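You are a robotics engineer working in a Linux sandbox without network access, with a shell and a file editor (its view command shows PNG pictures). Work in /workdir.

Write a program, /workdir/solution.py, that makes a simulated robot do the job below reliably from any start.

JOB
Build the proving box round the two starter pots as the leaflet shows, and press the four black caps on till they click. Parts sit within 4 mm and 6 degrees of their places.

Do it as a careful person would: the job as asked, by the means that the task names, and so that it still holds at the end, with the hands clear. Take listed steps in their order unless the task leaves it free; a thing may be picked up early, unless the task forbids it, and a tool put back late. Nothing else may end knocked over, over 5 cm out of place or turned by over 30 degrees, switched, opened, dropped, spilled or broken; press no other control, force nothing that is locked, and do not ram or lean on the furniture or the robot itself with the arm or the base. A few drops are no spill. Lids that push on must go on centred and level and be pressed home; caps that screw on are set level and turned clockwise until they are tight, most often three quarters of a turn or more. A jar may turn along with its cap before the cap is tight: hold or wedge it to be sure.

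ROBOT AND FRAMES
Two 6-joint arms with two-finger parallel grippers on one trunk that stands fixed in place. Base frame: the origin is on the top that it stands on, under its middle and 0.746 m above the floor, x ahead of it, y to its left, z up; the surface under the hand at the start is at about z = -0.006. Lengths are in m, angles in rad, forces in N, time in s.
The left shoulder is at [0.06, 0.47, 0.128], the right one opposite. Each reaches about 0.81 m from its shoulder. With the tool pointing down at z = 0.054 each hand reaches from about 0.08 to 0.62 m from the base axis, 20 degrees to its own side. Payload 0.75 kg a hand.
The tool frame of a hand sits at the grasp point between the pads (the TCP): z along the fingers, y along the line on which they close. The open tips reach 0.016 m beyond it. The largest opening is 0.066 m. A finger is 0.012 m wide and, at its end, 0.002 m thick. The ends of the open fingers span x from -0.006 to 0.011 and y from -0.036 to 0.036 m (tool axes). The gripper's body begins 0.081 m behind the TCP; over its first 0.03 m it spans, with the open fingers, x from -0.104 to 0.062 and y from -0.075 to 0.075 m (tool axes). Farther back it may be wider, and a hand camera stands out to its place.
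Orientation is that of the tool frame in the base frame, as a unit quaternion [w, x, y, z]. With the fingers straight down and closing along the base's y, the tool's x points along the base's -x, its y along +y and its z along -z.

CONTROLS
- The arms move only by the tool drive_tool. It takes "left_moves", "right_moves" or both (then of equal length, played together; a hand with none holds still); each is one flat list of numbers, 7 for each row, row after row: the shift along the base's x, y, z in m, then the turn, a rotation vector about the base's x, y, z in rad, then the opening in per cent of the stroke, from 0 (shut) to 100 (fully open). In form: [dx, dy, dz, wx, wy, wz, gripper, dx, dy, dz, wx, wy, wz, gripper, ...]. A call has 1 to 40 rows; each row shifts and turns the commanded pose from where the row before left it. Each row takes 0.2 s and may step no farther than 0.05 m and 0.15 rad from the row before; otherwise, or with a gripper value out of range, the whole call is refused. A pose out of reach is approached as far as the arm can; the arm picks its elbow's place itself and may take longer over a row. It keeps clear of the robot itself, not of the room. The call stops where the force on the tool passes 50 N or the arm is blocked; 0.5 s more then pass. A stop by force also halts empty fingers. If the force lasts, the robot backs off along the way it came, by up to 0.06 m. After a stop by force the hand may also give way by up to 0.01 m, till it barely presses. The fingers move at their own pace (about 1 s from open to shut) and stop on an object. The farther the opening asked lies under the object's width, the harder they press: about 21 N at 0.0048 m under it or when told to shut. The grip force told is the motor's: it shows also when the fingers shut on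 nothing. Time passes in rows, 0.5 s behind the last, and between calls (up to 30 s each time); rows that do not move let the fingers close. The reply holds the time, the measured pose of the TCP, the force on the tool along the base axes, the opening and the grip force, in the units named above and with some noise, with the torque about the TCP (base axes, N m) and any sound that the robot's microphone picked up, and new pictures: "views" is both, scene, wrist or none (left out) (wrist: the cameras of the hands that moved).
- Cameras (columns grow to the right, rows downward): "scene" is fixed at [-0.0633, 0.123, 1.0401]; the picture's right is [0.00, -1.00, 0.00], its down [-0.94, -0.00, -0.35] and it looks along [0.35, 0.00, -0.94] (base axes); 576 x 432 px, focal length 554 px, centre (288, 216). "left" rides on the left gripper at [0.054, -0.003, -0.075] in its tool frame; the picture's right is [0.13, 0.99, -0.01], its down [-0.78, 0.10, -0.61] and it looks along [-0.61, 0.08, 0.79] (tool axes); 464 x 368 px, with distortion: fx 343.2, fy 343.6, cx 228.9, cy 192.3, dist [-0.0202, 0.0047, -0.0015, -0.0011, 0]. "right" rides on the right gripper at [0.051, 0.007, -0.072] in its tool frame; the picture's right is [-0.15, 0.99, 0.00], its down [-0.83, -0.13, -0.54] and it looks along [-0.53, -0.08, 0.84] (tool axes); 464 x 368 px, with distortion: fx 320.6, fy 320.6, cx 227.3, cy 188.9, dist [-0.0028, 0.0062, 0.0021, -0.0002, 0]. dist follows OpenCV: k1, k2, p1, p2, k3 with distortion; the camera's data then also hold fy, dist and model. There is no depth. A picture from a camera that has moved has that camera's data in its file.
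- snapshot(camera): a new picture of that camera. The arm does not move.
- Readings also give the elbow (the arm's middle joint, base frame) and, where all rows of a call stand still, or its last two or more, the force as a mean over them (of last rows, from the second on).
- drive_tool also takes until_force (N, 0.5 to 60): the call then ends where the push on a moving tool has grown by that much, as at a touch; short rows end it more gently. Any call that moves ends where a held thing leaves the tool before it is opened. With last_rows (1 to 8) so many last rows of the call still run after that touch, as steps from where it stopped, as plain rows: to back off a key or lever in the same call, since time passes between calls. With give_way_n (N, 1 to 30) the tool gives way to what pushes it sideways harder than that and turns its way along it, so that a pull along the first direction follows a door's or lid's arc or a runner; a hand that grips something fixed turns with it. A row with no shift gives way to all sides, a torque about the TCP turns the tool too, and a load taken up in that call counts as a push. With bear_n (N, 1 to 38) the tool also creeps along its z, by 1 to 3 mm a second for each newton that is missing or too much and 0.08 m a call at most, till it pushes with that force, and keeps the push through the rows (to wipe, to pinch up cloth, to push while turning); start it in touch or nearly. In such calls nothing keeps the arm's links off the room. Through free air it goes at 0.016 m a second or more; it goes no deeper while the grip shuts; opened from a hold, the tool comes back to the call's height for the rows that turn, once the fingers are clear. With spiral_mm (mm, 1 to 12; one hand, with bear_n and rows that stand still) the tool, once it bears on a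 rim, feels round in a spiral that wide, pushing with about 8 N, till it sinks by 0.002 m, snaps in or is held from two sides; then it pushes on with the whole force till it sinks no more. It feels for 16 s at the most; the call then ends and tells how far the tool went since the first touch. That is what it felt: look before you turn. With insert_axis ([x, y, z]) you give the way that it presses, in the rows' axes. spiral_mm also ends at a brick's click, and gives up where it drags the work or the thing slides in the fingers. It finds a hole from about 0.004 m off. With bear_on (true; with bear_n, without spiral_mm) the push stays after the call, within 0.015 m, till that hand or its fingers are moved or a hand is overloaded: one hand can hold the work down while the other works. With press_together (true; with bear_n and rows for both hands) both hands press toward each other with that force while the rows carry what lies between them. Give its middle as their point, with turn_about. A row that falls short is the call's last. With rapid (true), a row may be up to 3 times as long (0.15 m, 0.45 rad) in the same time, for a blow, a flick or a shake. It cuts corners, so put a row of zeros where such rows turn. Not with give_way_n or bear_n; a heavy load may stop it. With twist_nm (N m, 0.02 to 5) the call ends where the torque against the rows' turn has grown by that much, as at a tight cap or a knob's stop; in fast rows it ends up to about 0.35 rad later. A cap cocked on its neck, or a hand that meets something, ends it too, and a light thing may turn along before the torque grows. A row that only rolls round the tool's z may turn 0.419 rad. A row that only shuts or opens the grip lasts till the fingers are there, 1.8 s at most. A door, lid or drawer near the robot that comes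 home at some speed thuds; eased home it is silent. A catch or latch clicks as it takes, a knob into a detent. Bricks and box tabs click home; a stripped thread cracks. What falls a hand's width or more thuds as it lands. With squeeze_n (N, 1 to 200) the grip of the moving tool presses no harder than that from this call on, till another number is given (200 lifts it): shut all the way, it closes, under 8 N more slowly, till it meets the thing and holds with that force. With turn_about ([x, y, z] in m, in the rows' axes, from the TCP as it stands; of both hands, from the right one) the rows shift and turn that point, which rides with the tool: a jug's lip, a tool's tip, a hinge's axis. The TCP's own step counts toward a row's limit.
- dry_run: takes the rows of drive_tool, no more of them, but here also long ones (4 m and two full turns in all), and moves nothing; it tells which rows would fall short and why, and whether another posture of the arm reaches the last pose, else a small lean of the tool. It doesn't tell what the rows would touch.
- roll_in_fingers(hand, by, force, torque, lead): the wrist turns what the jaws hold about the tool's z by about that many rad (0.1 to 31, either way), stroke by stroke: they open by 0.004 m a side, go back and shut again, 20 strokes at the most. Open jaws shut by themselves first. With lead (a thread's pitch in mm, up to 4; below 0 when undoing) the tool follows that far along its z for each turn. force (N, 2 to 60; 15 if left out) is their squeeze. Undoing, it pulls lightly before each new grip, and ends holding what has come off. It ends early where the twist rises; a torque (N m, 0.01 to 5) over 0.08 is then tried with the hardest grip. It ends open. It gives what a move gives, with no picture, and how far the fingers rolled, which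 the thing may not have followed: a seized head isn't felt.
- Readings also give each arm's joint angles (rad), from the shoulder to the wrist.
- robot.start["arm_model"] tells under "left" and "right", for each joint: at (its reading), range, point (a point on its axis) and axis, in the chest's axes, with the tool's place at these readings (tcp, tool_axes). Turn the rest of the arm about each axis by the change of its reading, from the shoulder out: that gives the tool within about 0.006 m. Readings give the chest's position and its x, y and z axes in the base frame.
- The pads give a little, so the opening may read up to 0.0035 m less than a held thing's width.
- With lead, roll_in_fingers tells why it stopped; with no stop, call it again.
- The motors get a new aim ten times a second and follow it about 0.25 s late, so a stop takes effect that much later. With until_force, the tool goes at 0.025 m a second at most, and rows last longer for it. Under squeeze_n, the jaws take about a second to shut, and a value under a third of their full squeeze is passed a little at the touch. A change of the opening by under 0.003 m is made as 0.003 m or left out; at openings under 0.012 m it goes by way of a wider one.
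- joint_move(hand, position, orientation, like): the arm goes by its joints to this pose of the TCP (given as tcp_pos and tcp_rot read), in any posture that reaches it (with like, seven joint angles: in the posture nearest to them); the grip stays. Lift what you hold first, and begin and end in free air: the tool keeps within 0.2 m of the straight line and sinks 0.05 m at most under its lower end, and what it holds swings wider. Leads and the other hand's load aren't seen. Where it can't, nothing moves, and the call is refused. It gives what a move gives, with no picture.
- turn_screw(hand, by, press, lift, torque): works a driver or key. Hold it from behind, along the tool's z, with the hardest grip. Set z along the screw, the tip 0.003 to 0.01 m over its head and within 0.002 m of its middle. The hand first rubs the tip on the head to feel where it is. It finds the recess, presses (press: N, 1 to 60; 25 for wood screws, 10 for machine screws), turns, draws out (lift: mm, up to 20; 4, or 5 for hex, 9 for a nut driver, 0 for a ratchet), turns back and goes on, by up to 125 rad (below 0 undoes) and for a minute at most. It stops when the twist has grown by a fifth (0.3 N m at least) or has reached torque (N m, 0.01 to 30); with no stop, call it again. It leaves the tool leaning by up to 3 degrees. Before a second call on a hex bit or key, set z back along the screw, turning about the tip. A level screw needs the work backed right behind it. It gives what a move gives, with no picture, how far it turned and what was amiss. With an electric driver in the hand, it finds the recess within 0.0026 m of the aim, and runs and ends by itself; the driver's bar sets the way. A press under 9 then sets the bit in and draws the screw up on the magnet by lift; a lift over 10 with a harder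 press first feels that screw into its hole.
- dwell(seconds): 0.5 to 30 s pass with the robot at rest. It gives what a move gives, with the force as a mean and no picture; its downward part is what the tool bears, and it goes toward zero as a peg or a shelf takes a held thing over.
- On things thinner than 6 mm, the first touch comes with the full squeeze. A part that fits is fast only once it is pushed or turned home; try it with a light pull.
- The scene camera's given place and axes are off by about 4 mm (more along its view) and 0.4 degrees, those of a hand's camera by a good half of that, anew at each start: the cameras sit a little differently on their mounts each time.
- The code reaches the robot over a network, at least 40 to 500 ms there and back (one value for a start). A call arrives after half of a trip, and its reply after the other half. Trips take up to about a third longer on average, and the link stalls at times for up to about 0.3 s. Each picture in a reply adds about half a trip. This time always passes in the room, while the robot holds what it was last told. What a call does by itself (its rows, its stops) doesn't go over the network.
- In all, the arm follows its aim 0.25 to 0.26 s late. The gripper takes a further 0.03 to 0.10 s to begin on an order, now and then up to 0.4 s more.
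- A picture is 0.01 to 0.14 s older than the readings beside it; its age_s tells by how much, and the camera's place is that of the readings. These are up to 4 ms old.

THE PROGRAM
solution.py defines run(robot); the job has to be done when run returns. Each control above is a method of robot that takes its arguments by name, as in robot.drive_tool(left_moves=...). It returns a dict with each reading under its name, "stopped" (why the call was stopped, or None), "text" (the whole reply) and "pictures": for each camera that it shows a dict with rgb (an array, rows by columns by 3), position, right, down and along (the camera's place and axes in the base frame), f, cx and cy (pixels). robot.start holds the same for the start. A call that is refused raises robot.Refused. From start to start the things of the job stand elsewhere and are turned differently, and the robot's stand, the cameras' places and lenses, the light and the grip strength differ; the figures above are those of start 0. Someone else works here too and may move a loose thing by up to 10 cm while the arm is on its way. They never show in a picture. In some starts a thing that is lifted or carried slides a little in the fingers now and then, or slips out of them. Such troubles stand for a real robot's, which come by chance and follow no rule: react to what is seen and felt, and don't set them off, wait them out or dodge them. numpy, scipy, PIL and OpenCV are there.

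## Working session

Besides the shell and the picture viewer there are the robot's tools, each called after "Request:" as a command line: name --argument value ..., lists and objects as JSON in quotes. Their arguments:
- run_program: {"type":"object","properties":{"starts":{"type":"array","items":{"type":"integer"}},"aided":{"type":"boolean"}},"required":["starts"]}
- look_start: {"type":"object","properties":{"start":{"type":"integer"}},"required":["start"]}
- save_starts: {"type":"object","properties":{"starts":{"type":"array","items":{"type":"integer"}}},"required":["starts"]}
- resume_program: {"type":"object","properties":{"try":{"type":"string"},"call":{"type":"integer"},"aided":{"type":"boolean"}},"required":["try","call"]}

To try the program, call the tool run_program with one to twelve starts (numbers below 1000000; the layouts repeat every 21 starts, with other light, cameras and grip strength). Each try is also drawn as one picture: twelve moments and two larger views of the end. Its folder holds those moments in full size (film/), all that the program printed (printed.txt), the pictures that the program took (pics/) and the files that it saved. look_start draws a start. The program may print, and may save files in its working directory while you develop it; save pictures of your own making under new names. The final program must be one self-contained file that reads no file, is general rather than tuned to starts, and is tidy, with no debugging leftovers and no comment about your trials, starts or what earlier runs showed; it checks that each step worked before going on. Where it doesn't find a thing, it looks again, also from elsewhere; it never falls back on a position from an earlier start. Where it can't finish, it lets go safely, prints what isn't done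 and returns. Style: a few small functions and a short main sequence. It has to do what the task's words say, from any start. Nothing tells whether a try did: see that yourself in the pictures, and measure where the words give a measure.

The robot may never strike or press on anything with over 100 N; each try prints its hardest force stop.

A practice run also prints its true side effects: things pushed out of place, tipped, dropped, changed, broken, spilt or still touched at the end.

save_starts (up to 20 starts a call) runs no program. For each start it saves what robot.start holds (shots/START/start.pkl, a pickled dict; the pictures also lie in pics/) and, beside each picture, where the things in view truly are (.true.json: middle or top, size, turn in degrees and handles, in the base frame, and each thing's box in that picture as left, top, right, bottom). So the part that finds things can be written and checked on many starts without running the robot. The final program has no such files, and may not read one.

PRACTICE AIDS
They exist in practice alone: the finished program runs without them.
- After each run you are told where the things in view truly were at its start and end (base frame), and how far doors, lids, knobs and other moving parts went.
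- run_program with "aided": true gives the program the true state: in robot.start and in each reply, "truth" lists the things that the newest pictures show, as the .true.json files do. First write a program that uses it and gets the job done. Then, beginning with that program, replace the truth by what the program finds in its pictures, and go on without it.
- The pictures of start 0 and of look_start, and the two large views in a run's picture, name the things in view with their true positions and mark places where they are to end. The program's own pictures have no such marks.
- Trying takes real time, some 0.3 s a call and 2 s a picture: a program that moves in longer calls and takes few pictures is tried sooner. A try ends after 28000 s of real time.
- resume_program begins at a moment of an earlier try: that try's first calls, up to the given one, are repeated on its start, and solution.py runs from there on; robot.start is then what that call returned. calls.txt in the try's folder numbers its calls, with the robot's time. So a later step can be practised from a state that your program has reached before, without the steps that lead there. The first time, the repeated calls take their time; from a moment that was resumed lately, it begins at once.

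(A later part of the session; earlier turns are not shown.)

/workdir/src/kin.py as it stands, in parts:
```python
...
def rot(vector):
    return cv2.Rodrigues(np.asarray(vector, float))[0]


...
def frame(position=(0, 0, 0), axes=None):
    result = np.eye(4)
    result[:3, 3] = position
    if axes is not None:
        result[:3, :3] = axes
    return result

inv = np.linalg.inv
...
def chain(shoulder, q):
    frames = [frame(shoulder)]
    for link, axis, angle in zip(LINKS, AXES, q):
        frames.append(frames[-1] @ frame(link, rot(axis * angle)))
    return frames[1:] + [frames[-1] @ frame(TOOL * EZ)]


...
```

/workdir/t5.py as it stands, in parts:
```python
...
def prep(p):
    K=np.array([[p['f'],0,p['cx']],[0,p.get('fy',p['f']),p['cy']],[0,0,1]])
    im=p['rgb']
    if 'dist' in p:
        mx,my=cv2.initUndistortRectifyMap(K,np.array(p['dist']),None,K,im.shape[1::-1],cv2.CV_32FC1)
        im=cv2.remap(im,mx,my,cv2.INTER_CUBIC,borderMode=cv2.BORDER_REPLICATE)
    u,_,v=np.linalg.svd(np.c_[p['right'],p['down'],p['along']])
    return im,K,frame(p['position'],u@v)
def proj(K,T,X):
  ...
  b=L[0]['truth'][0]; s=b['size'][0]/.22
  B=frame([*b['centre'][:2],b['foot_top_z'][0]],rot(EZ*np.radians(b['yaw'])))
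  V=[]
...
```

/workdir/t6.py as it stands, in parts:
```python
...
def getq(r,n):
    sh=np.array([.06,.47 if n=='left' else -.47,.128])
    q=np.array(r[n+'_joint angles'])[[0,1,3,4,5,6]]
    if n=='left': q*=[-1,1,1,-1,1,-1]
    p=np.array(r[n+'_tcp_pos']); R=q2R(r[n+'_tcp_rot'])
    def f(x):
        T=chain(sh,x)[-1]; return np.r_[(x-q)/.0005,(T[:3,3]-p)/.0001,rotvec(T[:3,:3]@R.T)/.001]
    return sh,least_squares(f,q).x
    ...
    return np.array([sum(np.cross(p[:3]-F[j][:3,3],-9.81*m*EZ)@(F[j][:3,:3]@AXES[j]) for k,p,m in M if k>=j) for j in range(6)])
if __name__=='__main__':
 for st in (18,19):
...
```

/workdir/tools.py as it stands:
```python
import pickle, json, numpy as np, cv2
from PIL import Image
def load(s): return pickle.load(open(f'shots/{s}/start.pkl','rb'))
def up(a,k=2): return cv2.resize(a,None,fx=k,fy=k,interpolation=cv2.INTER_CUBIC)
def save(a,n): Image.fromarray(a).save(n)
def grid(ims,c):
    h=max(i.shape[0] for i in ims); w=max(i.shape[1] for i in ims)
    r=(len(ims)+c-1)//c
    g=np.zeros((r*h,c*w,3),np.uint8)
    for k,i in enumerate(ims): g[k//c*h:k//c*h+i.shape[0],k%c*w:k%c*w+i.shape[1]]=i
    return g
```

```bash
cd /workdir; df -h . | tail -1
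cat > t8.py <<'E'
from t6 import *
L=pickle.load(open(f'runs/003_start19/log.pkl','rb'))
G=[r for r in L[1:] if r['tag']=='grip']
def ray(r,px):
    im,K,T=prep(r['pictures']['right']); sh,q=getq(r,'right'); M=inv(chain(sh,q)[-1])@T@frame([-.0022,.0019,-.001],rot([-.0012,.0033,.0027]))
    d=M[:3,:3]@inv(K)@[px[0]/2-.25,(px[1]+200)/2-.25,1]; return M[:3,3],d/np.linalg.norm(d)
def onpad(r,px,side):
    o,d=ray(r,px); t=(side*r['right_finger_gap']/2-o[1])/d[1]; return 1000*(o+t*d)
def tri(obs):
    A=np.zeros((3,3));b=np.zeros(3)
    for r,px,side in obs:
        o,d=ray(r,px); o=o*[1,side,1]-[0,r['right_finger_gap']/2,0]; d=d*[1,side,1]; Q=np.eye(3)-np.outer(d,d); A+=Q;b+=Q@o
    return 1000*np.linalg.solve(A,b)
a,b=G[7],G[2]
print('near tip',tri([(a,(264,14),-1),(a,(672,-2),1),(b,(1312-928,11),-1),(b,(1475-928,3),1)]))
print('far tip',tri([(a,(277,68),-1),(a,(663,55),1),(b,(1318-928,65),-1),(b,(1471-928,60),1)]))
print('far edge',onpad(a,(120,535),-1),onpad(a,(857,535),1),onpad(b,(1225-928,535),-1),onpad(b,(1590-928,535),1))
print('near edge',onpad(a,(0,355),-1),onpad(a,(0,152),-1),onpad(a,(927,104),1))
print('screw',tri([(b,(1021-928,502),-1),(b,(1813-928,507),1)]))
print('notch',tri([(b,(1150-928,148),-1),(b,(1648-928,135),1)]))
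print('arc top',tri([(b,(1085-928,130),-1),(b,(1735-928,110),1)]))
def plane(r,p1,p2,side):
    o,d1=ray(r,p1); d2=ray(r,p2)[1]; o=o*[1,side,1]-[0,r['right_finger_gap']/2,0]; n=np.cross(d1*[1,side,1],d2*[1,side,1]); n/=np.linalg.norm(n); return np.r_[n,n@o]
for nm,PL in (('outer',[plane(a,(258,15),(0,88),-1),plane(a,(700,2),(927,48),1),plane(b,(1304-928,11),(1000-928,125),-1),plane(b,(1483-928,3),(1720-928,71),1)]),('inner near',[plane(a,(264,14),(0,152),-1),plane(a,(672,-2),(927,104),1),plane(b,(1312-928,11),(1170-928,140),-1),plane(b,(1475-928,3),(1630-928,128),1)])):
    PL=np.array(PL)
    for z in (.012,-.02,-.05): print(nm,z,1000*np.linalg.lstsq(PL[:,:2],PL[:,3]-PL[:,2]*z)[0])
ims=[]
for st in (2,3,4,7,11,14):
    L=pickle.load(open(f'runs/006_start{st}/log.pkl','rb'))
    S=[r['pictures'][r['arm']]['rgb'][::-1,::-1] for r in L[1:] if r['tag']=='survey']
    ims+=[S[k][110:] for k in(2,-4,-3,-2)]
save(grid(ims,4),'pics/a.png')
E
python3 t8.py
```

```text
/dev/vda        252G  1.8G   80G   3% /
near tip [ 7.76  0.43 18.01]
far tip [-1.84  0.25 17.12]
far edge [-13.02 -32.95 -53.09] [-13.45  32.95 -52.52] [ -1.68 -12.95 -57.81] [ -0.62  12.95 -58.06]
near edge [ 11.63 -32.95 -51.36] [ 22.7  -32.95 -42.51] [ 21.48  32.95 -38.07]
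screw [ -3.31  17.58 -54.92]
notch [ 14.28   9.9  -30.98]
arc top [  71.18  -39.25 -117.28]
outer 0.012 [9.66 1.78]
outer -0.02 [16.64 14.1 ]
outer -0.05 [23.18 25.65]
inner near 0.012 [9.44 0.26]
inner near -0.02 [15.61  3.65]
inner near -0.05 [21.39  6.83]
```

View /workdir/pics/a.png

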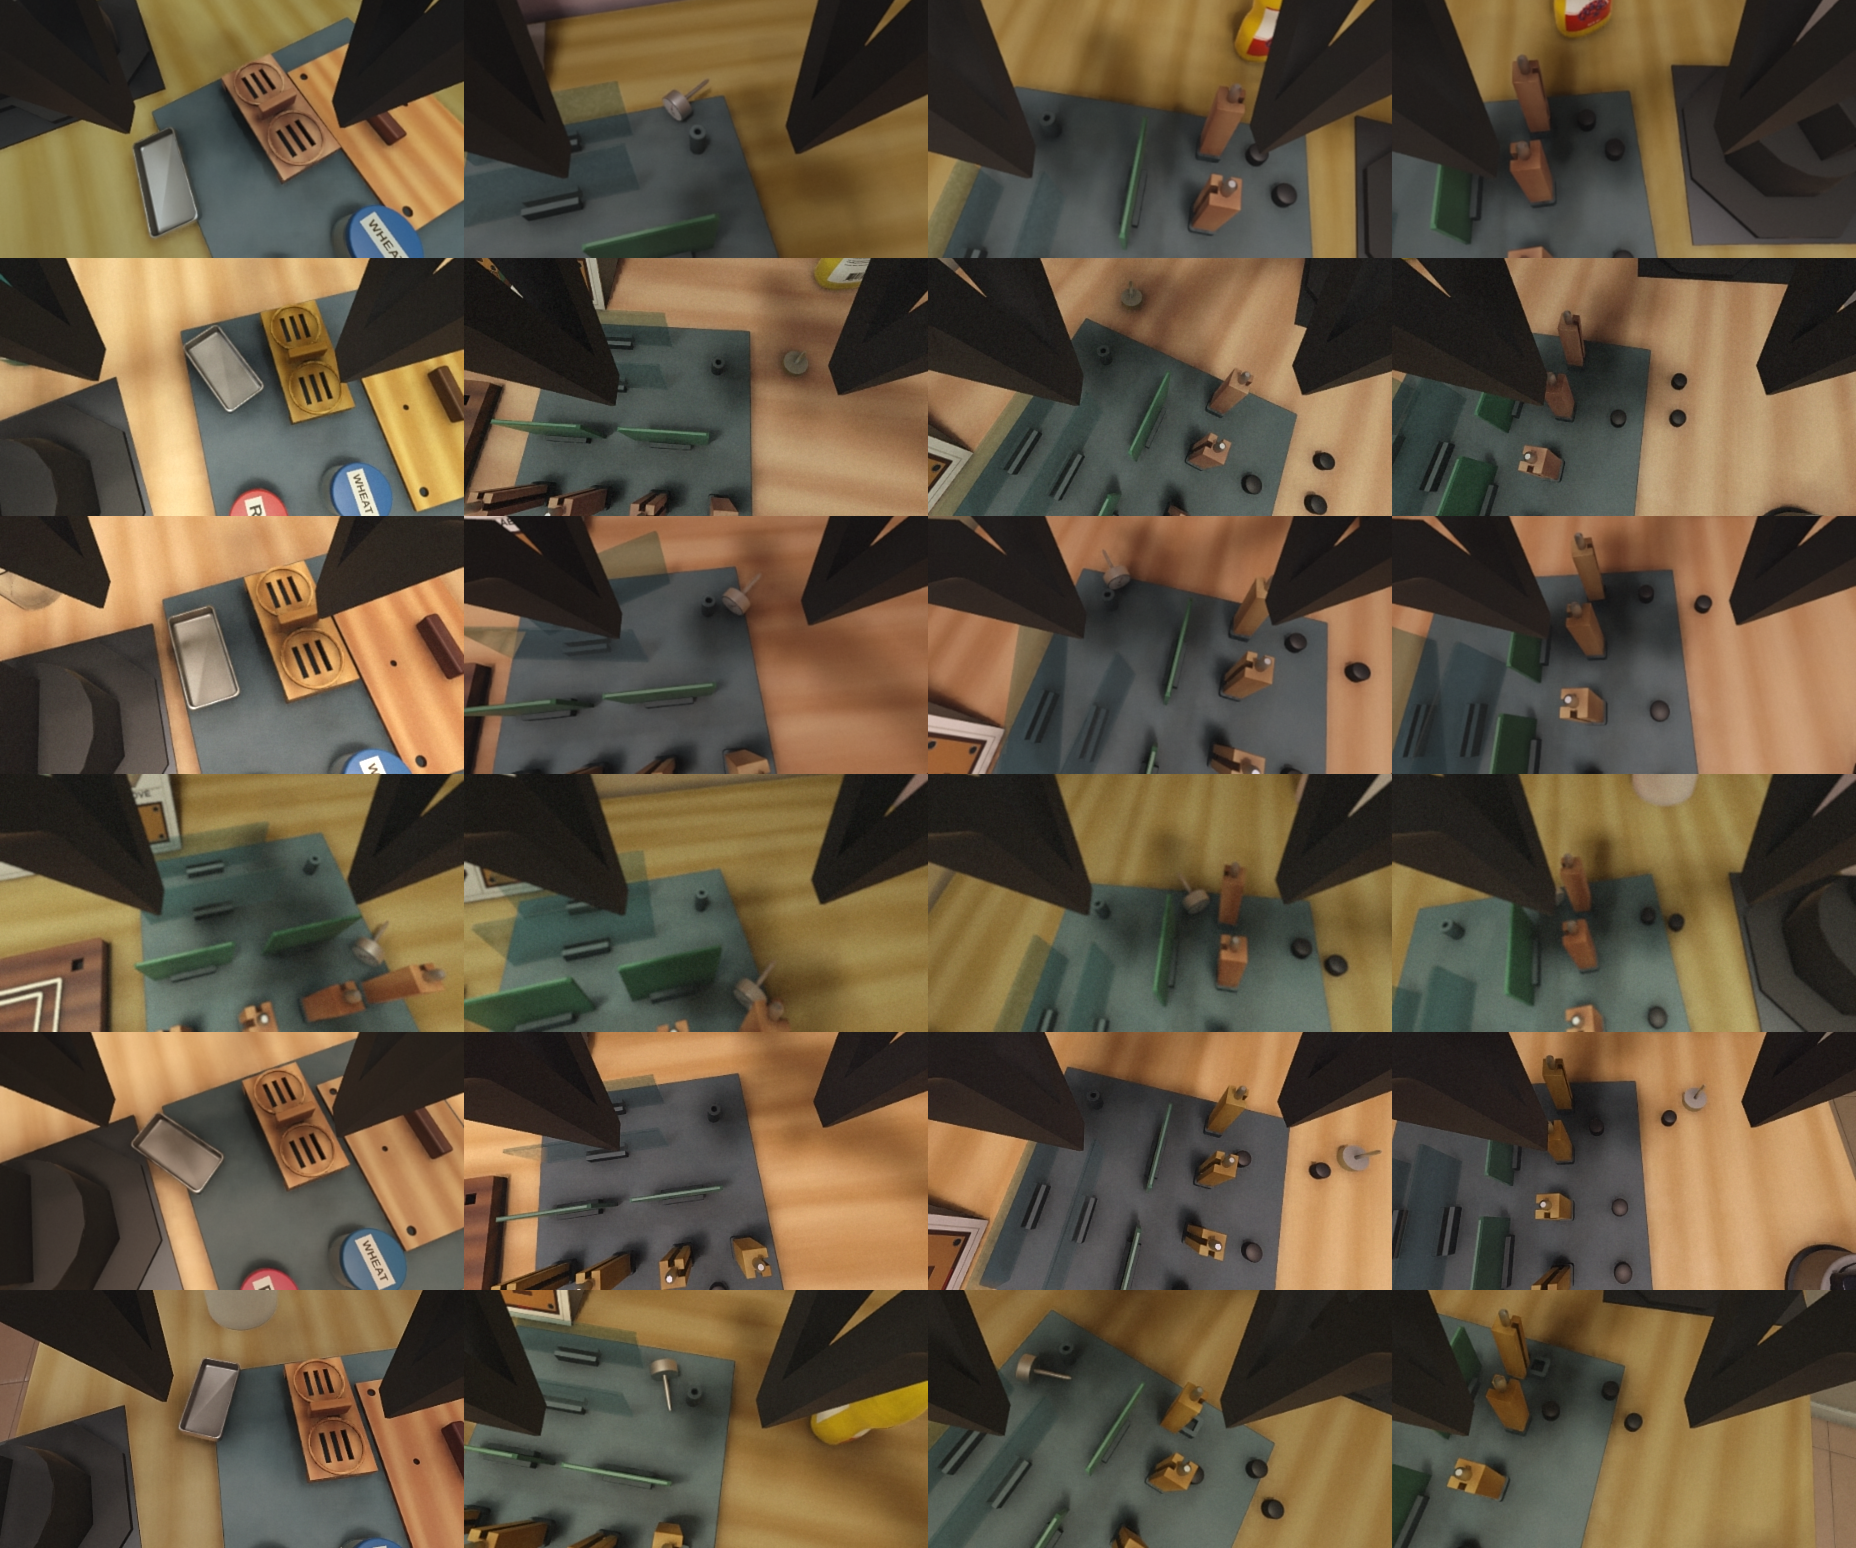

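```bash
cd /workdir; cat > src/a_math.py <<'E'
"""Builds the proving box round the two starter pots with two soft arms.

Every part has a model made of convex pieces. The edges of these models are fitted to the
pictures, and one Kalman filter holds the parts' poses together with the errors of the arms
and cameras. One hand carries a part while the camera of the other one watches it.
"""
import os

os.environ.setdefault("OPENBLAS_NUM_THREADS", "1")

import itertools
import math
from types import SimpleNamespace

import cv2
import numpy as np
from scipy.spatial import ConvexHull
from scipy.spatial.transform import Rotation
from scipy.special import ndtr

cv2.setNumThreads(1)

MM = 0.001
DEG = math.pi / 180
EX, EY, EZ = np.eye(3)
RANDOM = np.random.default_rng(0)
norm = np.linalg.norm


class Trouble(Exception):
    """A step did not work."""


# ---------------------------------------------------------------- geometry

def unit(vectors):
    return vectors / (norm(vectors, axis=-1, keepdims=True) + 1e-12)


def rot(vector):
    return cv2.Rodrigues(np.asarray(vector, float))[0]


def rotvec(matrix):
    return Rotation.from_matrix(matrix[:3, :3]).as_rotvec()


def frame(position=(0, 0, 0), axes=None):
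    pose = np.eye(4)
    pose[:3, 3] = position
    if axes is not None:
        pose[:3, :3] = axes
    return pose


def turn(vector):
    return frame(axes=rot(vector))


def inverse(pose):
    return frame(-pose[:3, 3] @ pose[:3, :3], pose[:3, :3].T)


def apply(pose, points):
    return np.asarray(points) @ pose[:3, :3].T + pose[:3, 3]


def difference(goal, pose):
    """The shift and the turn, along and about the base axes, that lead from pose to goal."""
    return np.r_[goal[:3, 3] - pose[:3, 3], rotvec(goal[:3, :3] @ pose[:3, :3].T)]


def stepped(pose, step):
    return frame(pose[:3, 3] + step[:3], rot(step[3:]) @ pose[:3, :3])


def raised(pose, height):
    return frame(height * EZ) @ pose


def adjoint(pose):
    x, y, z = pose[:3, 3]
    matrix = np.zeros((6, 6))
    matrix[:3, :3] = matrix[3:, 3:] = pose[:3, :3]
    matrix[:3, 3:] = np.array([[0, -z, y], [z, 0, -x], [-y, x, 0]]) @ pose[:3, :3]
    return matrix


# ---------------------------------------------------------------- kinematics

UPPER_ARM, FOREARM, HAND = np.array([0.0595, 0, 0.3]), 0.3, 0.1998
JOINT_AXES = (2, 1, 1, 2, 1, 2)
JOINT_PLACES = ((0, 0, 0), (0, 0, 0), UPPER_ARM, (0, 0, FOREARM), (0, 0, 0), (0, 0, 0))
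DOWN = np.diag([-1.0, 1.0, -1.0])


def joint_frames(shoulder, angles):
    """The frames of the six joints and, last, of the tool."""
    pose, frames = frame(shoulder), []
    for (x, y, z), axis, angle in zip(JOINT_PLACES, JOINT_AXES, angles):
        c, s = math.cos(angle), math.sin(angle)
        if axis == 2:
            pose = pose @ [[c, -s, 0, x], [s, c, 0, y], [0, 0, 1, z], [0, 0, 0, 1]]
        else:
            pose = pose @ [[c, 0, s, x], [0, 1, 0, y], [-s, 0, c, z], [0, 0, 0, 1]]
        frames.append(pose)
    return frames + [pose @ frame(HAND * EZ)]


def tool_pose(shoulder, angles):
    return joint_frames(shoulder, angles)[-1]


def jacobian(shoulder, angles, point=(0, 0, 0)):
    frames = joint_frames(shoulder, angles)
    axes = np.array([pose[:3, axis] for pose, axis in zip(frames, JOINT_AXES)])
    levers = point - np.array([pose[:3, 3] for pose in frames[:6]])
    return np.hstack([np.cross(axes, levers), axes]).T


def joint_angles(shoulder, pose):
    """The elbow-up posture that puts the tool at pose, or None."""
    x, y, z = pose[:3, 3] - HAND * pose[:3, 2] - shoulder
    upper, crook = math.hypot(*UPPER_ARM), math.atan2(UPPER_ARM[0], UPPER_ARM[2])
    cosine = (x * x + y * y + z * z - upper ** 2 - FOREARM ** 2) / (2 * upper * FOREARM)
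    if abs(cosine) > 1:
        return None
    bend, waist = math.acos(cosine), math.atan2(y, x)
    pitch = math.atan2(math.hypot(x, y), z) - math.atan2(FOREARM * math.sin(bend), upper + FOREARM * cosine)
    wrist = (rot(EZ * waist) @ rot(EY * (pitch + bend))).T @ pose[:3, :3]
    return np.array([waist, pitch - crook, bend + crook, math.atan2(wrist[1, 2], wrist[0, 2]),
                     math.atan2(math.hypot(wrist[0, 2], wrist[1, 2]), wrist[2, 2]),
                     math.atan2(wrist[2, 1], -wrist[2, 0])])


def gravity_torques(shoulder, angles):
    """Roughly what the arm's own weight puts on each joint."""
    frames = joint_frames(shoulder, angles)
    masses = ((1, (0.02, 0, 0.22), 0.8), (2, (0, 0, 0.19), 0.73), (5, (-0.01, 0, 0.09), 0.87))
    torques = np.zeros(6)
    for link, middle, mass in masses:
        for joint in range(link + 1):
            lever = apply(frames[link], middle) - frames[joint][:3, 3]
            axis = frames[joint][:3, JOINT_AXES[joint]]
            torques[joint] += 9.81 * mass * (lever[0] * axis[1] - lever[1] * axis[0])
    return torques
E
cat > src/b_shapes.py <<'E'


# ---------------------------------------------------------------- shapes

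# Log brightness, red less green and green less blue of each material, and how much they vary.
MATERIALS = {
    "unknown": ((-0.6, 0.1, 0.2), (1.5, 0.6, 0.6)),
    "table": ((-0.3, 0.12, 0.45), (0.3, 0.1, 0.25)),
    "mat": ((-0.9, -0.15, -0.1), (0.3, 0.08, 0.08)),
    "holder": ((-1.3, -0.12, -0.1), (0.35, 0.08, 0.08)),
    "black": ((-1.7, 0.0, -0.03), (0.35, 0.1, 0.1)),
    "walnut": ((-1.05, 0.28, 0.08), (0.3, 0.12, 0.1)),
    "beech": ((-0.6, 0.28, 0.45), (0.35, 0.1, 0.2)),
    "groove": ((-1.5, 0.2, 0.2), (0.35, 0.12, 0.15)),
    "white": ((0.0, 0.0, 0.0), (0.25, 0.05, 0.06)),
    "steel": ((-0.6, 0.0, 0.0), (0.5, 0.07, 0.1)),
    "green": ((-1.15, -0.45, 0.25), (0.35, 0.15, 0.15)),
    "red": ((-0.75, 0.9, 0.0), (0.3, 0.25, 0.2)),
    "blue": ((-0.7, -0.55, -0.5), (0.3, 0.2, 0.15)),
    "jar": ((-0.75, 0.03, 0.08), (0.35, 0.1, 0.12)),
    "glass": ((-0.95, -0.27, -0.15), (0.3, 0.1, 0.1)),
}
MATERIAL = {name: number for number, name in enumerate(MATERIALS)}
COLOURS, COLOUR_SPREADS = np.array(list(MATERIALS.values())).transpose(1, 0, 2)


def piece(corners, material, face=None, sharp=True, margin=1.5):
    """A convex piece (mm). Only sharp pieces lend their edges; with face, only that face's."""
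    return SimpleNamespace(corners=np.array(corners, float) * MM, material=MATERIAL[material],
                           face=face, sharp=sharp, margin=margin * MM)


def span(middle, half):
    return middle - half, middle + half


def block(x, y, z, material, **options):
    ranges = [span(0, side) if np.isscalar(side) else side for side in (x, y, z)]
    return piece(list(itertools.product(*ranges)), material, **options)


def drum(radius, z, material, at=(0, 0), **options):
    radii = np.broadcast_to(radius, len(z))
    sides = 12 if max(radii) < 6 else 20 if max(radii) < 20 else 28
    angles = np.arange(sides) * 2 * math.pi / sides
    radii = radii * (1 + 3.3 / sides ** 2)
    corners = [(at[0] + r * math.cos(a), at[1] + r * math.sin(a), h) for r, h in zip(radii, z) for a in angles]
    return piece(corners, material, **options)


def hull_faces(corners):
    """The planes of a convex piece, and its edges as (end, end, plane, plane)."""
    hull = ConvexHull(corners)
    normals = hull.equations[:, :3]
    firsts, face_of = np.unique((normals @ normals.T > 1 - 1e-7).argmax(1), return_inverse=True)
    edges = [(*corners[np.intersect1d(hull.simplices[a], hull.simplices[b])], face_of[a], face_of[b])
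             for a, others in enumerate(hull.neighbors) for b in others if face_of[a] < face_of[b]]
    return hull.equations[firsts], edges


class Shape:
    """A union of convex pieces with points spread along their edges."""

    def __init__(self, *pieces):
        self.pieces = pieces
        planes, rows = [], []
        for number, item in enumerate(pieces):
            faces, edges = hull_faces(item.corners)
            for start, end, a, b in edges if item.sharp else ():
                if item.face is None or max(faces[[a, b], :3] @ item.face) > 0.999:
                    rows += self.edge_rows(start, end, item.margin, len(planes) + a, len(planes) + b, len(rows))
            planes += [(*face, number) for face in faces]
        self.planes, self.owner = np.array(planes)[:, :4], np.array(planes)[:, 4].astype(int)
        self.firsts = np.searchsorted(self.owner, np.arange(len(pieces)))
        self.materials = np.array([item.material for item in pieces])
        rows = np.array(rows).reshape(-1, 9)
        self.points, self.strides = rows[:, :3], rows[:, 3:6]
        self.faces, self.lines = rows[:, 6:8].astype(int), rows[:, 8].astype(int)
        self.corners = np.vstack([item.corners for item in pieces])
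        self.low, self.high = self.corners.min(0), self.corners.max(0)
        self.middle, self.radius = (self.low + self.high) / 2, norm(self.high - self.low) / 2

    @staticmethod
    def edge_rows(start, end, margin, face_a, face_b, line):
        length = norm(end - start)
        used = max(length - 2 * margin, min(length, 3 * MM))
        count = int(np.clip(round(used / (3.5 * MM)), 1, 24))
        stride = unit(end - start) * used / count
        return [(*((start + end) / 2 + stride * (k - (count - 1) / 2)), *stride, face_a, face_b, line)
                for k in range(count)]

    def cast(self, eye, rays):
        """How far each ray goes till it meets the shape, and the plane that it meets."""
        reach, met = np.full(len(rays), np.inf), np.zeros(len(rays), int)
        slabs = (np.stack([self.low, self.high]) - eye)[:, None] / (rays + 1e-12)
        near = np.flatnonzero(np.maximum(slabs.min(0).max(1), 0) <= slabs.max(0).min(1))
        if len(near):
            rates = (self.planes[:, :3] @ rays[near].T + 1e-12).astype(np.float32)
            times = -(self.planes @ np.append(eye, 1)).astype(np.float32)[:, None] / rates
            entries, exits = np.where(rates < 0, times, -np.inf), np.where(rates < 0, np.inf, times)
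            for first, last in zip(self.firsts, [*self.firsts[1:], len(self.planes)]):
                entry = entries[first:last].max(0)
                hit = (entry > 0) & (entry <= exits[first:last].min(0)) & (entry < reach[near])
                reach[near[hit]], met[near[hit]] = entry[hit], first + entries[first:last, hit].argmax(0)
        return reach, met

    def distance(self, points):
        """A lower bound of each point's distance from the shape; negative inside."""
        heights = points @ self.planes[:, :3].T + self.planes[:, 3]
        return np.maximum.reduceat(heights, self.firsts, axis=1).min(1)


def fence(x, y, width, z, material, **options):
    """Four walls with these outer half sizes."""
    return [block(*sides, z, material, **options) for sign in (-1, 1)
            for sides in ((x, span(sign * (y - width / 2), width / 2)), (span(sign * (x - width / 2), width / 2), y))]


def top_mark(x, y, height, material):
    return block(x, y, (height - 0.2, height + 0.05), material, face=EZ)


def round_hole(radius, height, at):
    return drum(radius, (height - 0.2, height + 0.05), "black", at, face=EZ)


def pot_shape(colour):
    return Shape(drum(25, (0, 51), "jar"), drum(26.5, (51, 62), colour), top_mark(19, 8, 62, "white"))


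def finger_shape(side):
    blade = [(8, 0, 17), (-2, 0, 17), (8, 1.2, 17), (-2, 1.2, 17),
             (24.6, 8.5, -66), (-30, 8.2, -66), (26.7, 32, -66), (-30, 32, -66)]
    return Shape(piece(np.array(blade) * (1, side, 1), "black"),
                 piece(np.array([(16, 8, -30), (16, 30, -30), (24, 4, -50), (27, 13, -46), (27, 60, -46),
                                 (27, 60, -66), (-30, 60, -66), (-30, 9, -66)]) * (1, side, 1), "black", sharp=False))


CORNERS = ((-85, -50), (85, -50), (85, 50), (-85, 50))
BOARD, TENON, POST_TOP, LID_TOP, SHELF_TOP, MAT_TOP = 30.5, 16, 114, 6, 26, 10
VENT = (0, 25)

BASE = Shape(block(110, 75, (0, BOARD), "walnut", face=EZ, margin=4),
             *fence(54.2, 30.2, 3.4, (BOARD, 35), "white", face=EZ, margin=5),
             *fence(72.2, 39.2, 3.4, (BOARD, 35), "white", face=EZ, margin=5),
             *[top_mark(span(x, 6.1), span(y, 6.1), BOARD, "black") for x, y in CORNERS])
DISH = Shape(block(50, 26, (0, 17), "steel", face=EZ, margin=7))
SHELF = Shape(block(68, 35, (21, SHELF_TOP), "beech"), block(4, 22, (SHELF_TOP, 50), "beech"),
              *[block(span(x, 4), span(y, 4), (0, 21), "beech") for x in (-64, 64) for y in (-31, 31)],
              *[top_mark(span(x, 14), span(y, 2.5), SHELF_TOP, "black") for x in (-37, 37) for y in (-12, 0, 12)])
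RYE, WHEAT = pot_shape("red"), pot_shape("blue")
POST = Shape(block(10, 10, (TENON, POST_TOP), "beech"), block(5.6, 5.6, (0, TENON), "beech"),
             drum((4, 4, 2.5), (POST_TOP, 129, 133), "steel"),
             block((9.8, 10.05), 2.8, (TENON, POST_TOP), "groove", face=EX),
             block(2.8, (9.8, 10.05), (TENON, POST_TOP), "groove", face=EY),
             top_mark((5, 10), 2.8, POST_TOP, "groove"), top_mark(2.8, (5, 10), POST_TOP, "groove"))
PANEL = Shape(block(44, 2, (0, 97), "green", margin=4))
PANE = Shape(block(79, 2, (0, 97), "glass", margin=4))
LID = Shape(block(100, 65, (0, LID_TOP), "beech"), block(28, span(-15, 6), (LID_TOP, 34), "walnut", margin=3),
            *[round_hole(4.6, LID_TOP, corner) for corner in CORNERS], round_hole(3, LID_TOP, VENT))
CAP = Shape(drum((10, 10, 8), (0, 15, 17), "black"))
THERMOMETER = Shape(drum(16, (42, 56), "steel"), drum((1, 2.5, 2.5), (0, 4, 42), "steel"))
LEFT_MAT = Shape(block(135, 160, (0, MAT_TOP), "mat", face=EZ, margin=5))
RIGHT_MAT = Shape(block(140, 170, (0, MAT_TOP), "mat", face=EZ, margin=5))
FINGERS = {side: finger_shape(side) for side in (-1, 1)}
E
cat > src/c_world.py <<'E'


# ---------------------------------------------------------------- what is known, and how well

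class Numbers:
    """Some uncertain numbers that take up a slot of the filter's state."""

    def __init__(self, world, value, spread):
        self.world, self.value = world, np.array(value, float)
        size = len(world.covariance)
        self.slot = slice(size, size + len(spread))
        world.covariance = np.pad(world.covariance, (0, len(spread)))
        world.unknowns.append(self)
        self.loosen(spread)

    def loosen(self, spread, axes=None):
        root = np.diag(spread) if axes is None else axes @ np.diag(spread)
        self.world.covariance[self.slot, self.slot] += root @ root.T

    def derive(self, rows):
        """From now on the errors of these numbers are rows times the state's errors."""
        covariance = self.world.covariance
        covariance[self.slot] = rows @ covariance
        covariance[:, self.slot] = covariance @ rows.T

    def rows(self):
        return np.eye(len(self.world.covariance))[self.slot]

    def nudged(self, value, step):
        return value + step


class Link(Numbers):
    """An uncertain rigid offset."""

    def __init__(self, world, pose=np.eye(4), spread=np.zeros(6)):
        super().__init__(world, pose, spread)

    def nudged(self, value, step):
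        return value @ frame(step[:3], rot(step[3:]))

    def extend(self, pose, motion):
        pose = pose @ self.value
        if motion is not None:
            motion[:, self.slot] += adjoint(pose)
        return pose


class Offset:
    """A rigid offset that is known."""

    def __init__(self, pose):
        self.value = pose

    def extend(self, pose, motion):
        return pose @ self.value


class Posture:
    """An arm's joint readings; each joint is off by a constant and sags under its load."""

    def __init__(self, shoulder, errors, readings):
        self.shoulder, self.errors, self.readings = shoulder, errors, readings
        self.effect = np.hstack([np.eye(6), np.diag(gravity_torques(shoulder, readings))])

    @property
    def angles(self):
        return self.readings + self.effect @ self.errors.value

    def extend(self, pose, motion):
        if motion is not None:
            motion[:, self.errors.slot] += jacobian(self.shoulder, self.angles) @ self.effect
        return tool_pose(self.shoulder, self.angles)


class Body:
    """Something whose pose is the end of a chain of postures, links and offsets."""

    def __init__(self, world, chain, shape=None, sized=False):
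        self.world, self.chain, self.shape, self.sized = world, chain, shape, sized

    def locate(self, motion=None):
        pose = np.eye(4)
        for item in self.chain:
            pose = item.extend(pose, motion)
        return pose

    pose = property(locate)

    @property
    def scale(self):
        return self.world.scale if self.sized else 1.0

    @property
    def middle(self):
        return apply(self.pose, self.shape.middle * self.scale)

    def motion(self):
        """How the body moves (a twist in the base frame) with each number of the state."""
        motion = np.zeros((6, len(self.world.covariance)))
        self.locate(motion)
        return motion

    def loosen(self, shift, twist, about=None):
        """Adds doubt (mm, degrees) along and about the axes of a frame: by default level, at the origin."""
        about = frame(self.pose[:3, 3]) if about is None else about
        spread = np.r_[np.broadcast_to(shift, 3) * MM, np.broadcast_to(twist, 3) * DEG]
        self.chain[-1].loosen(spread, adjoint(inverse(self.pose) @ about))

    def put(self, pose, parent):
        """Says that the body is at pose and moves with parent."""
        link = self.chain[-1]
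        self.chain, link.value = parent.chain + [link], inverse(parent.pose) @ pose
        link.derive(0 * link.rows())

    def attach(self, parent):
        """Lets the body move with parent from now on; what is known of it stays."""
        pose, link = self.pose, self.chain[-1]
        link.derive(adjoint(inverse(pose)) @ (self.motion() - parent.motion()))
        self.chain, link.value = parent.chain + [link], inverse(parent.pose) @ pose

    def frozen(self):
        return SimpleNamespace(body=self, shape=self.shape, pose=self.pose, scale=self.scale)


class World:
    """The state of the Kalman filter and the bodies that are known to be there."""

    def __init__(self):
        self.covariance, self.unknowns = np.zeros((0, 0)), []
        self.size = Numbers(self, [1.0], [0.05])
        self.table = Body(self, [Link(self, frame(-5 * MM * EZ), (0, 0, 6 * MM, 0.0005, 0.0005, 0))])
        self.bodies, self.arms = [], []

    @property
    def scale(self):
        return self.size.value[0]

    def remember(self):
        return [item.value for item in self.unknowns], self.covariance.copy()

    def recall(self, memory, step=None):
        values, covariance = memory
        self.covariance = covariance.copy()
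        for item, value in zip(self.unknowns, values):
            item.value = value if step is None else item.nudged(value, step[item.slot])


def cast(solids, eye, rays):
    """What rays from eye meet first among frozen bodies."""
    hit = SimpleNamespace(reach=np.full(len(rays), np.inf), solid=np.full(len(rays), -1),
                          piece=np.full(len(rays), -1), material=np.zeros(len(rays), int),
                          normal=np.tile(EZ, (len(rays), 1)))
    for number, solid in enumerate(solids):
        shape, axes = solid.shape, solid.pose[:3, :3]
        reach, plane = shape.cast((eye - solid.pose[:3, 3]) @ axes / solid.scale, rays @ axes / solid.scale)
        nearer = np.flatnonzero(reach < hit.reach)
        if len(nearer):
            plane = plane[nearer]
            hit.reach[nearer], hit.solid[nearer], hit.piece[nearer] = reach[nearer], number, shape.owner[plane]
            hit.material[nearer] = shape.materials[shape.owner[plane]]
            hit.normal[nearer] = shape.planes[plane, :3] @ axes.T
    return hit
E
cat > src/d_vision.py <<'E'


# ---------------------------------------------------------------- pictures

OPPONENTS = np.array([[1 / 3, 1 / 3, 1 / 3], [1, -1, 0], [0, 1, -1]], np.float32)
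PEAKS = 6


def camera_pose(picture):
    left, _, right = np.linalg.svd(np.c_[picture["right"], picture["down"], picture["along"]])
    return frame(picture["position"], left @ right)


class View(Body):
    """A picture without lens distortion, in log opponent colours, and where it was taken."""

    def __init__(self, world, chain, picture, white, arm=None):
        super().__init__(world, chain)
        self.white, self.arm = white, arm
        self.focal = np.array([picture["f"], picture.get("fy", picture["f"])])
        self.centre = np.array([picture["cx"], picture["cy"]]) - 0.5
        rgb = picture["rgb"]
        self.size = np.array(rgb.shape[1::-1])
        if "dist" in picture:
            lens = np.r_[np.c_[np.diag(self.focal), self.centre], [EZ]]
            maps = cv2.initUndistortRectifyMap(lens, np.array(picture["dist"], float), None, lens,
                                               rgb.shape[1::-1], cv2.CV_32FC1)
            rgb = cv2.remap(rgb, *maps, cv2.INTER_CUBIC, borderMode=cv2.BORDER_REPLICATE)
        self.rgb = rgb.astype(np.float32)
        self.robot = [body.frozen() for other in world.arms
                      for body in (other.fingers if other is arm else other.fingers + other.limbs())]
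        smooth = colour_of(cv2.GaussianBlur(self.rgb, (0, 0), 1.1)[::3])
        self.grain = np.median(abs(smooth[:, 2:] - smooth[:, :-2]), axis=(0, 1)) * 0.75 + 0.001

    def project(self, points):
        local = apply(inverse(self.pose), points)
        return local[..., :2] / np.maximum(local[..., 2:], 1e-4) * self.focal + self.centre

    def rays(self, pixels):
        return unit(np.c_[(pixels - self.centre) / self.focal, np.ones(len(pixels))]) @ self.pose[:3, :3].T

    def shows(self, pixels, border=3):
        return ((pixels > border) & (pixels < self.size - 1 - border)).all(-1)

    def sample(self, pixels):
        grid = pixels.reshape(len(pixels), -1, 2).astype(np.float32)
        values = cv2.remap(self.rgb, grid, None, cv2.INTER_LINEAR, borderMode=cv2.BORDER_REPLICATE)
        return values.reshape(*pixels.shape[:-1], 3)

    def scenery(self, body=None):
        """All that can hide something in this view; body comes first."""
        others = [other.frozen() for other in self.world.bodies if other is not body and other.shape is not PANE]
        return ([body.frozen()] if body else []) + others + [item for item in self.robot if item.body is not body]


def colour_of(rgb):
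    return np.log(rgb + 10) @ OPPONENTS.T


def subset(record, chosen):
    return SimpleNamespace(**{name: values[chosen] for name, values in vars(record).items()})


def joined(records):
    return SimpleNamespace(**{name: np.concatenate([vars(item)[name] for item in records])
                              for name in vars(records[0])})


# ---------------------------------------------------------------- fitting edges

def facing_edges(view, body):
    """The points on the body's outline and creases that lie in the picture."""
    shape, pose = body.shape, body.pose
    eye = apply(inverse(pose), view.pose[:3, 3]) / body.scale
    front = (shape.planes @ np.append(eye, 1) > 0)[shape.faces]
    normals = shape.planes[shape.faces, :3]
    crease = front.all(1) & ((normals[:, 0] * normals[:, 1]).sum(1) < 0.5)
    index = np.flatnonzero(crease | (front[:, 0] != front[:, 1]))
    points = apply(pose, shape.points[index] * body.scale)
    pixels = view.project(points)
    strides = view.project(points + shape.strides[index] @ pose[:3, :3].T * 0.01) - pixels
    edges = SimpleNamespace(index=index, points=points, pixels=pixels, length=100 * norm(strides, axis=1),
                            along=unit(strides), across=unit(strides[:, ::-1] * (-1, 1)))
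    return subset(edges, view.shows(pixels) & (edges.length > 0.5))


def visible_edges(view, body):
    """The edge points that nothing hides, with the change of colour to be expected across them."""
    edges, eye = facing_edges(view, body), view.pose[:3, 3]
    count = len(edges.index)
    rays = view.rays(np.vstack([edges.pixels - 1.2 * edges.across, edges.pixels + 1.2 * edges.across]))
    hit = cast(view.scenery(body) if count else [], eye, rays)
    toward = np.tile(edges.points - eye, (2, 1))
    beyond = np.minimum(hit.reach, 9)[:, None] * rays - toward
    own = (hit.solid == 0) & (hit.piece == np.tile(body.shape.owner[body.shape.faces[edges.index, 0]], 2))
    level = abs((beyond * hit.normal).sum(1)) < 0.3 * MM
    clear = own | level | ((beyond * hit.normal).sum(1) < 0) & ((beyond * rays).sum(1) > -3 * MM) | (hit.solid < 0)
    material, normal = hit.material.reshape(2, count), hit.normal.reshape(2, count, 3)
    alike = material[0] == material[1]
    flush = alike & level.reshape(2, count).all(0) & ((normal[0] * normal[1]).sum(1) > 0.8)
    colour = COLOURS[material] + 0.35 * (normal[..., 2:] - 1) * EX
    edges.change, edges.doubt = colour[1] - colour[0], np.hypot(*COLOUR_SPREADS[material])
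    edges.weight = np.minimum(edges.length / 5, 1) * np.where(alike, 0.4, 1)
    edges.outline = (hit.solid.reshape(2, count) != 0).any(0)
    if body.shape is PANE:
        inward = np.diff(own.reshape(2, count).astype(float), axis=0).T
        edges.change, edges.doubt = inward * (-0.15, -0.12, -0.03), np.tile((0.15, 0.05, 0.15), (count, 1))
        flush |= alike
    return subset(edges, own.reshape(2, count).any(0) & clear.reshape(2, count).all(0) & ~flush)


def find_peaks(view, edges, reach):
    """Adds the places and strengths of the picture's likeliest edges across each model point."""
    steps = np.arange(-reach - 3, reach + 3.1, 0.5)
    sideways = np.linspace(-0.5, 0.5, 5) * np.clip(edges.length, 3, 9)[:, None]
    pixels = (edges.pixels[:, None, None] + steps[:, None, None] * edges.across[:, None, None]
              + sideways[:, None, :, None] * edges.along[:, None, None])
    profile = cv2.GaussianBlur(view.sample(pixels).mean(2), (9, 1), 1.4)
    slope = (profile[:, 2:] - profile[:, :-2])[:, 4:-4]
    level = cv2.blur(profile, (25, 1))[:, 5:-5] + 10
    size = norm(slope @ OPPONENTS.T / view.grain, axis=2)
    before, here, after = size[:, :-2], size[:, 1:-1], size[:, 2:]
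    places = steps[6:-6] + 0.25 * (after - before) / np.maximum(2 * here - before - after, 1e-6)
    change = (slope / level)[:, 1:-1] @ OPPONENTS.T
    power = ((change / view.grain) ** 2).sum(2)
    probe = change / edges.doubt[:, None] ** 2
    agreement = (probe * edges.change[:, None]).sum(2) / (norm(probe * edges.doubt[:, None], axis=2) + 1e-9)
    strength = (0.7 * power ** 2 / (power ** 2 + 200) + 0.3 * power / (power + 200)) * np.minimum(2 * ndtr(agreement), 1)
    strength *= (here > before) & (here >= after)
    best = np.argsort(-strength, axis=1)[:, :PEAKS + int(reach / 5)]
    edges.strengths = np.take_along_axis(strength, best, 1).astype(np.float32)
    edges.places = np.clip(np.take_along_axis(places, best, 1), -99, 99).astype(np.float32)


def pixel_rates(view, body, edges):
    """How far each edge point moves across its edge with each number of the state."""
    pose = view.pose
    local = apply(inverse(pose), edges.points)
    gains = edges.across * view.focal / local[:, 2:]
    gains = np.c_[gains, -(gains * local[:, :2]).sum(1) / local[:, 2]] @ pose[:3, :3].T
    rates = np.hstack([gains, np.cross(edges.points, gains)]) @ (body.motion() - view.motion())
    if body.sized:
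        rates[:, body.world.size.slot] += (gains * (edges.points - body.pose[:3, 3])).sum(1, keepdims=True) / body.scale
    return rates, norm(gains, axis=1)


def measure(views, bodies, modes, reach=None):
    """The visible edge points of the bodies in the views, each with the picture's edges near it."""
    pairs = [(view, body, visible_edges(view, body)) for view in views for body in bodies]
    pairs = [pair for pair in pairs if len(pair[2].index)]
    for view, body, edges in pairs:
        rates, pixels_per_metre = pixel_rates(view, body, edges)
        lines = body.shape.lines[edges.index]
        shared = np.maximum(np.bincount(lines, edges.weight)[lines], 3)
        bias = 0.25 ** 2 + (0.15 * MM * pixels_per_metre) ** 2
        edges.rates, edges.precision = rates @ modes, edges.weight / (0.4 ** 2 + 0.5 * shared * bias)
    if not pairs:
        return None
    if reach is None:
        reach = int(np.clip(3 * max(np.quantile(norm(edges.rates, axis=1), 0.9) for *_, edges in pairs), 4, 60))
    for view, _, edges in pairs:
        find_peaks(view, edges, reach)
    return joined([edges for *_, edges in pairs])


def matches(edges, shifts, width):
    """For shifted edge points: how well they meet the picture's edges, and where those are."""
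    pulls = edges.strengths * np.exp(-0.5 * np.minimum(((edges.places - shifts[..., None].astype(np.float32))
                                                        / width) ** 2, 50))
    sharp = pulls * pulls + 1e-12
    return pulls.max(-1), (sharp * edges.places).sum(-1) / sharp.sum(-1)


def settle(edges, guesses, origin, widths, weight):
    """Moves each guess to the best fit nearby; also gives the fits' precision matrices."""
    for width in widths:
        quality, goals = matches(edges, (guesses - origin) @ edges.rates.T, width)
        weighted = (weight * quality / (quality + 0.15))[:, None] * edges.rates.T / max(width, 1) ** 2
        precisions = np.eye(len(origin)) + weighted @ edges.rates
        guesses = np.linalg.solve(precisions, weighted @ (goals + edges.rates @ origin)[..., None])[..., 0]
    return guesses, precisions


def best_guess(edges):
    """Searches all that the filter holds possible for the best fit."""
    count = edges.rates.shape[1]
    blur = np.quantile(norm(edges.rates, axis=1), 0.9)
    share = min(1, 350 / len(edges.index))
    edges = subset(edges, RANDOM.random(len(edges.index)) < share)
    width = np.clip(blur / 4, 1, 3.5)
    guesses = RANDOM.standard_normal((int(np.clip(40 * blur ** 2, 100, 6000)), count))
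    guesses *= RANDOM.uniform(0.3, 1.3, (len(guesses), 1))
    table = matches(edges, np.arange(-64, 65)[:, None] * np.ones(len(edges.index)), width)[0]
    cells = np.clip(guesses @ edges.rates.T + 64.5, 0, 128).astype(int)
    scores = table[cells, np.arange(len(edges.index))] @ edges.weight
    guesses = np.vstack([np.zeros(count), guesses[np.argsort(-scores)[:int(np.clip(5 * blur, 6, 40))]]])
    guesses = settle(edges, guesses, np.zeros(count), np.geomspace(width + 0.5, 0.9, 7), edges.weight)[0]
    scores = matches(edges, guesses @ edges.rates.T, 0.9)[0] @ edges.weight / share - 0.5 * (guesses ** 2).sum(1)
    return guesses[scores.argmax()]


def free_modes(views, bodies):
    """The independent ways, each of one standard deviation, in which the state can change these views."""
    world = bodies[0].world
    motions = [item.motion() for item in [*views, *bodies]]
    rows = np.vstack([world.size.rows() * 0.1] + [motion - motions[0] for motion in motions[1:]])
    values, vectors = np.linalg.eigh(rows @ world.covariance @ rows.T)
    keep = values >= min(1e-9, values[-1])
    return world.covariance @ rows.T @ vectors[:, keep] / np.sqrt(values[keep])


def fit(views, bodies, needed=0.45):
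    """Fits the bodies to the views and updates the filter if enough of their edges are found."""
    world = bodies[0].world
    memory, modes = world.remember(), free_modes(views, bodies)
    result = SimpleNamespace(good=False, support=0.0, amount=0.0, surprise=0.0)
    edges = measure(views, bodies, modes)
    if edges is None or edges.weight.sum() < 4:
        return result
    guess, origin = best_guess(edges), np.zeros(modes.shape[1])
    for _ in range(3):
        if abs(edges.rates @ (guess - origin)).max() > 1.5:
            world.recall(memory, modes @ guess)
            edges, origin = measure(views, bodies, modes, 5), guess
        if edges is None:
            world.recall(memory)
            return result
        (guess,), (precision,) = settle(edges, guess[None], origin, (1.3, 1.0, 0.8), edges.precision)
    result.amount, result.surprise = edges.weight.sum(), norm(guess)
    result.support = matches(edges, edges.rates @ (guess - origin), 1.0)[0] @ edges.weight / result.amount
    result.good = result.support >= needed and result.amount >= 4
    world.recall(memory, modes @ guess if result.good else None)
    if result.good:
        world.covariance -= modes @ (np.eye(len(guess)) - np.linalg.inv(precision)) @ modes.T
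    return result
E
cat > src/e_arm.py <<'E'


# ---------------------------------------------------------------- the arms

def limb(*boxes):
    return Shape(*[block(*box, "black", sharp=False) for box in boxes])


GRIPPER = limb(((-32, 32), 75, (-112, -66)), ((-32, 32), 38, (-200, -112)), ((32, 64), 22, (-105, -64)),
               ((-106, -32), 24, (-150, -81)))
FOREARM_LIMB = limb((30, 45, (-30, 90)), (22, 24, (90, 200)), (30, 45, (200, 325)))
UPPER_LIMB = limb((22, 24, (0, 250)), ((-25, 80), 50, (250, 330)))
SLACK = np.array([0.3 * MM] * 3 + [0.0015] * 3)


class ArmModel:
    """Where an arm, its fingers and its camera truly are."""

    def __init__(self, world, name, start):
        self.world, self.name, self.white = world, name, np.array([5.1, 0.1, 0.13])
        model = start["arm_model"][name]
        self.shoulder = np.add(model["point"][1], (0, 0, start["chest position"][2]))
        sign = np.sign(model["axis"][0][2])
        self.signs = np.array([sign, 1, 1, sign, 1, sign])
        self.errors = Numbers(world, np.zeros(12), [0.015, 0.015, 0.025, 0.04, 0.03, 0.03] + [0.003] * 3 + [0.01] * 3)
        self.posture = Posture(self.shoulder, self.errors, self.readings(start))
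        self.slack = Link(world, spread=SLACK)
        self.hand = Body(world, [self, self.slack])
        mount = inverse(tool_pose(self.shoulder, self.posture.readings)) @ camera_pose(start["pictures"][name])
        self.mount = Link(world, mount, [2 * MM, 2 * MM, 3 * MM] + [0.005] * 3)
        self.fingers = [Body(world, self.hand.chain + [Offset(frame())], FINGERS[side]) for side in (-1, 1)]
        self.read(start)
        world.arms.append(self)

    def extend(self, pose, motion):
        return self.posture.extend(pose, motion)

    def readings(self, reply):
        """The joint angles, refined by the tool's position, which is told more finely."""
        angles = np.delete(reply[self.name + "_joint angles"], 2) * self.signs
        position = tool_pose(self.shoulder, angles)[:3, 3]
        rates = jacobian(self.shoulder, angles, position)[:3]
        return angles + rates.T @ np.linalg.solve(rates @ rates.T + 0.01 * np.eye(3),
                                                  reply[self.name + "_tcp_pos"] - position)

    def read(self, reply):
        readings = self.readings(reply)
        kept = math.exp(-norm(readings - self.posture.readings) / 0.5)
        self.world.covariance[self.slack.slot] *= kept
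        self.world.covariance[:, self.slack.slot] *= kept
        self.slack.value = stepped(frame(), kept * difference(self.slack.value, frame()))
        self.slack.loosen(SLACK * math.sqrt(1 - kept ** 2))
        self.posture = Posture(self.shoulder, self.errors, readings)
        self.gap = reply[self.name + "_finger_gap"]
        for finger, side in zip(self.fingers, (-1, 1)):
            finger.chain[-1].value = frame(side * self.gap / 2 * EY)

    def limbs(self):
        frames = joint_frames(self.shoulder, self.posture.angles)
        return [Body(self.world, [Offset(frames[joint])], shape)
                for joint, shape in ((1, UPPER_LIMB), (2, FOREARM_LIMB), (6, GRIPPER))]

    def view(self, picture, link):
        """The picture as a view; link keeps a copy of the hand's slack for it."""
        link.value = self.slack.value
        link.derive(self.slack.rows())
        return View(self.world, [self.posture, link, self.mount], picture, self.white, self)
E
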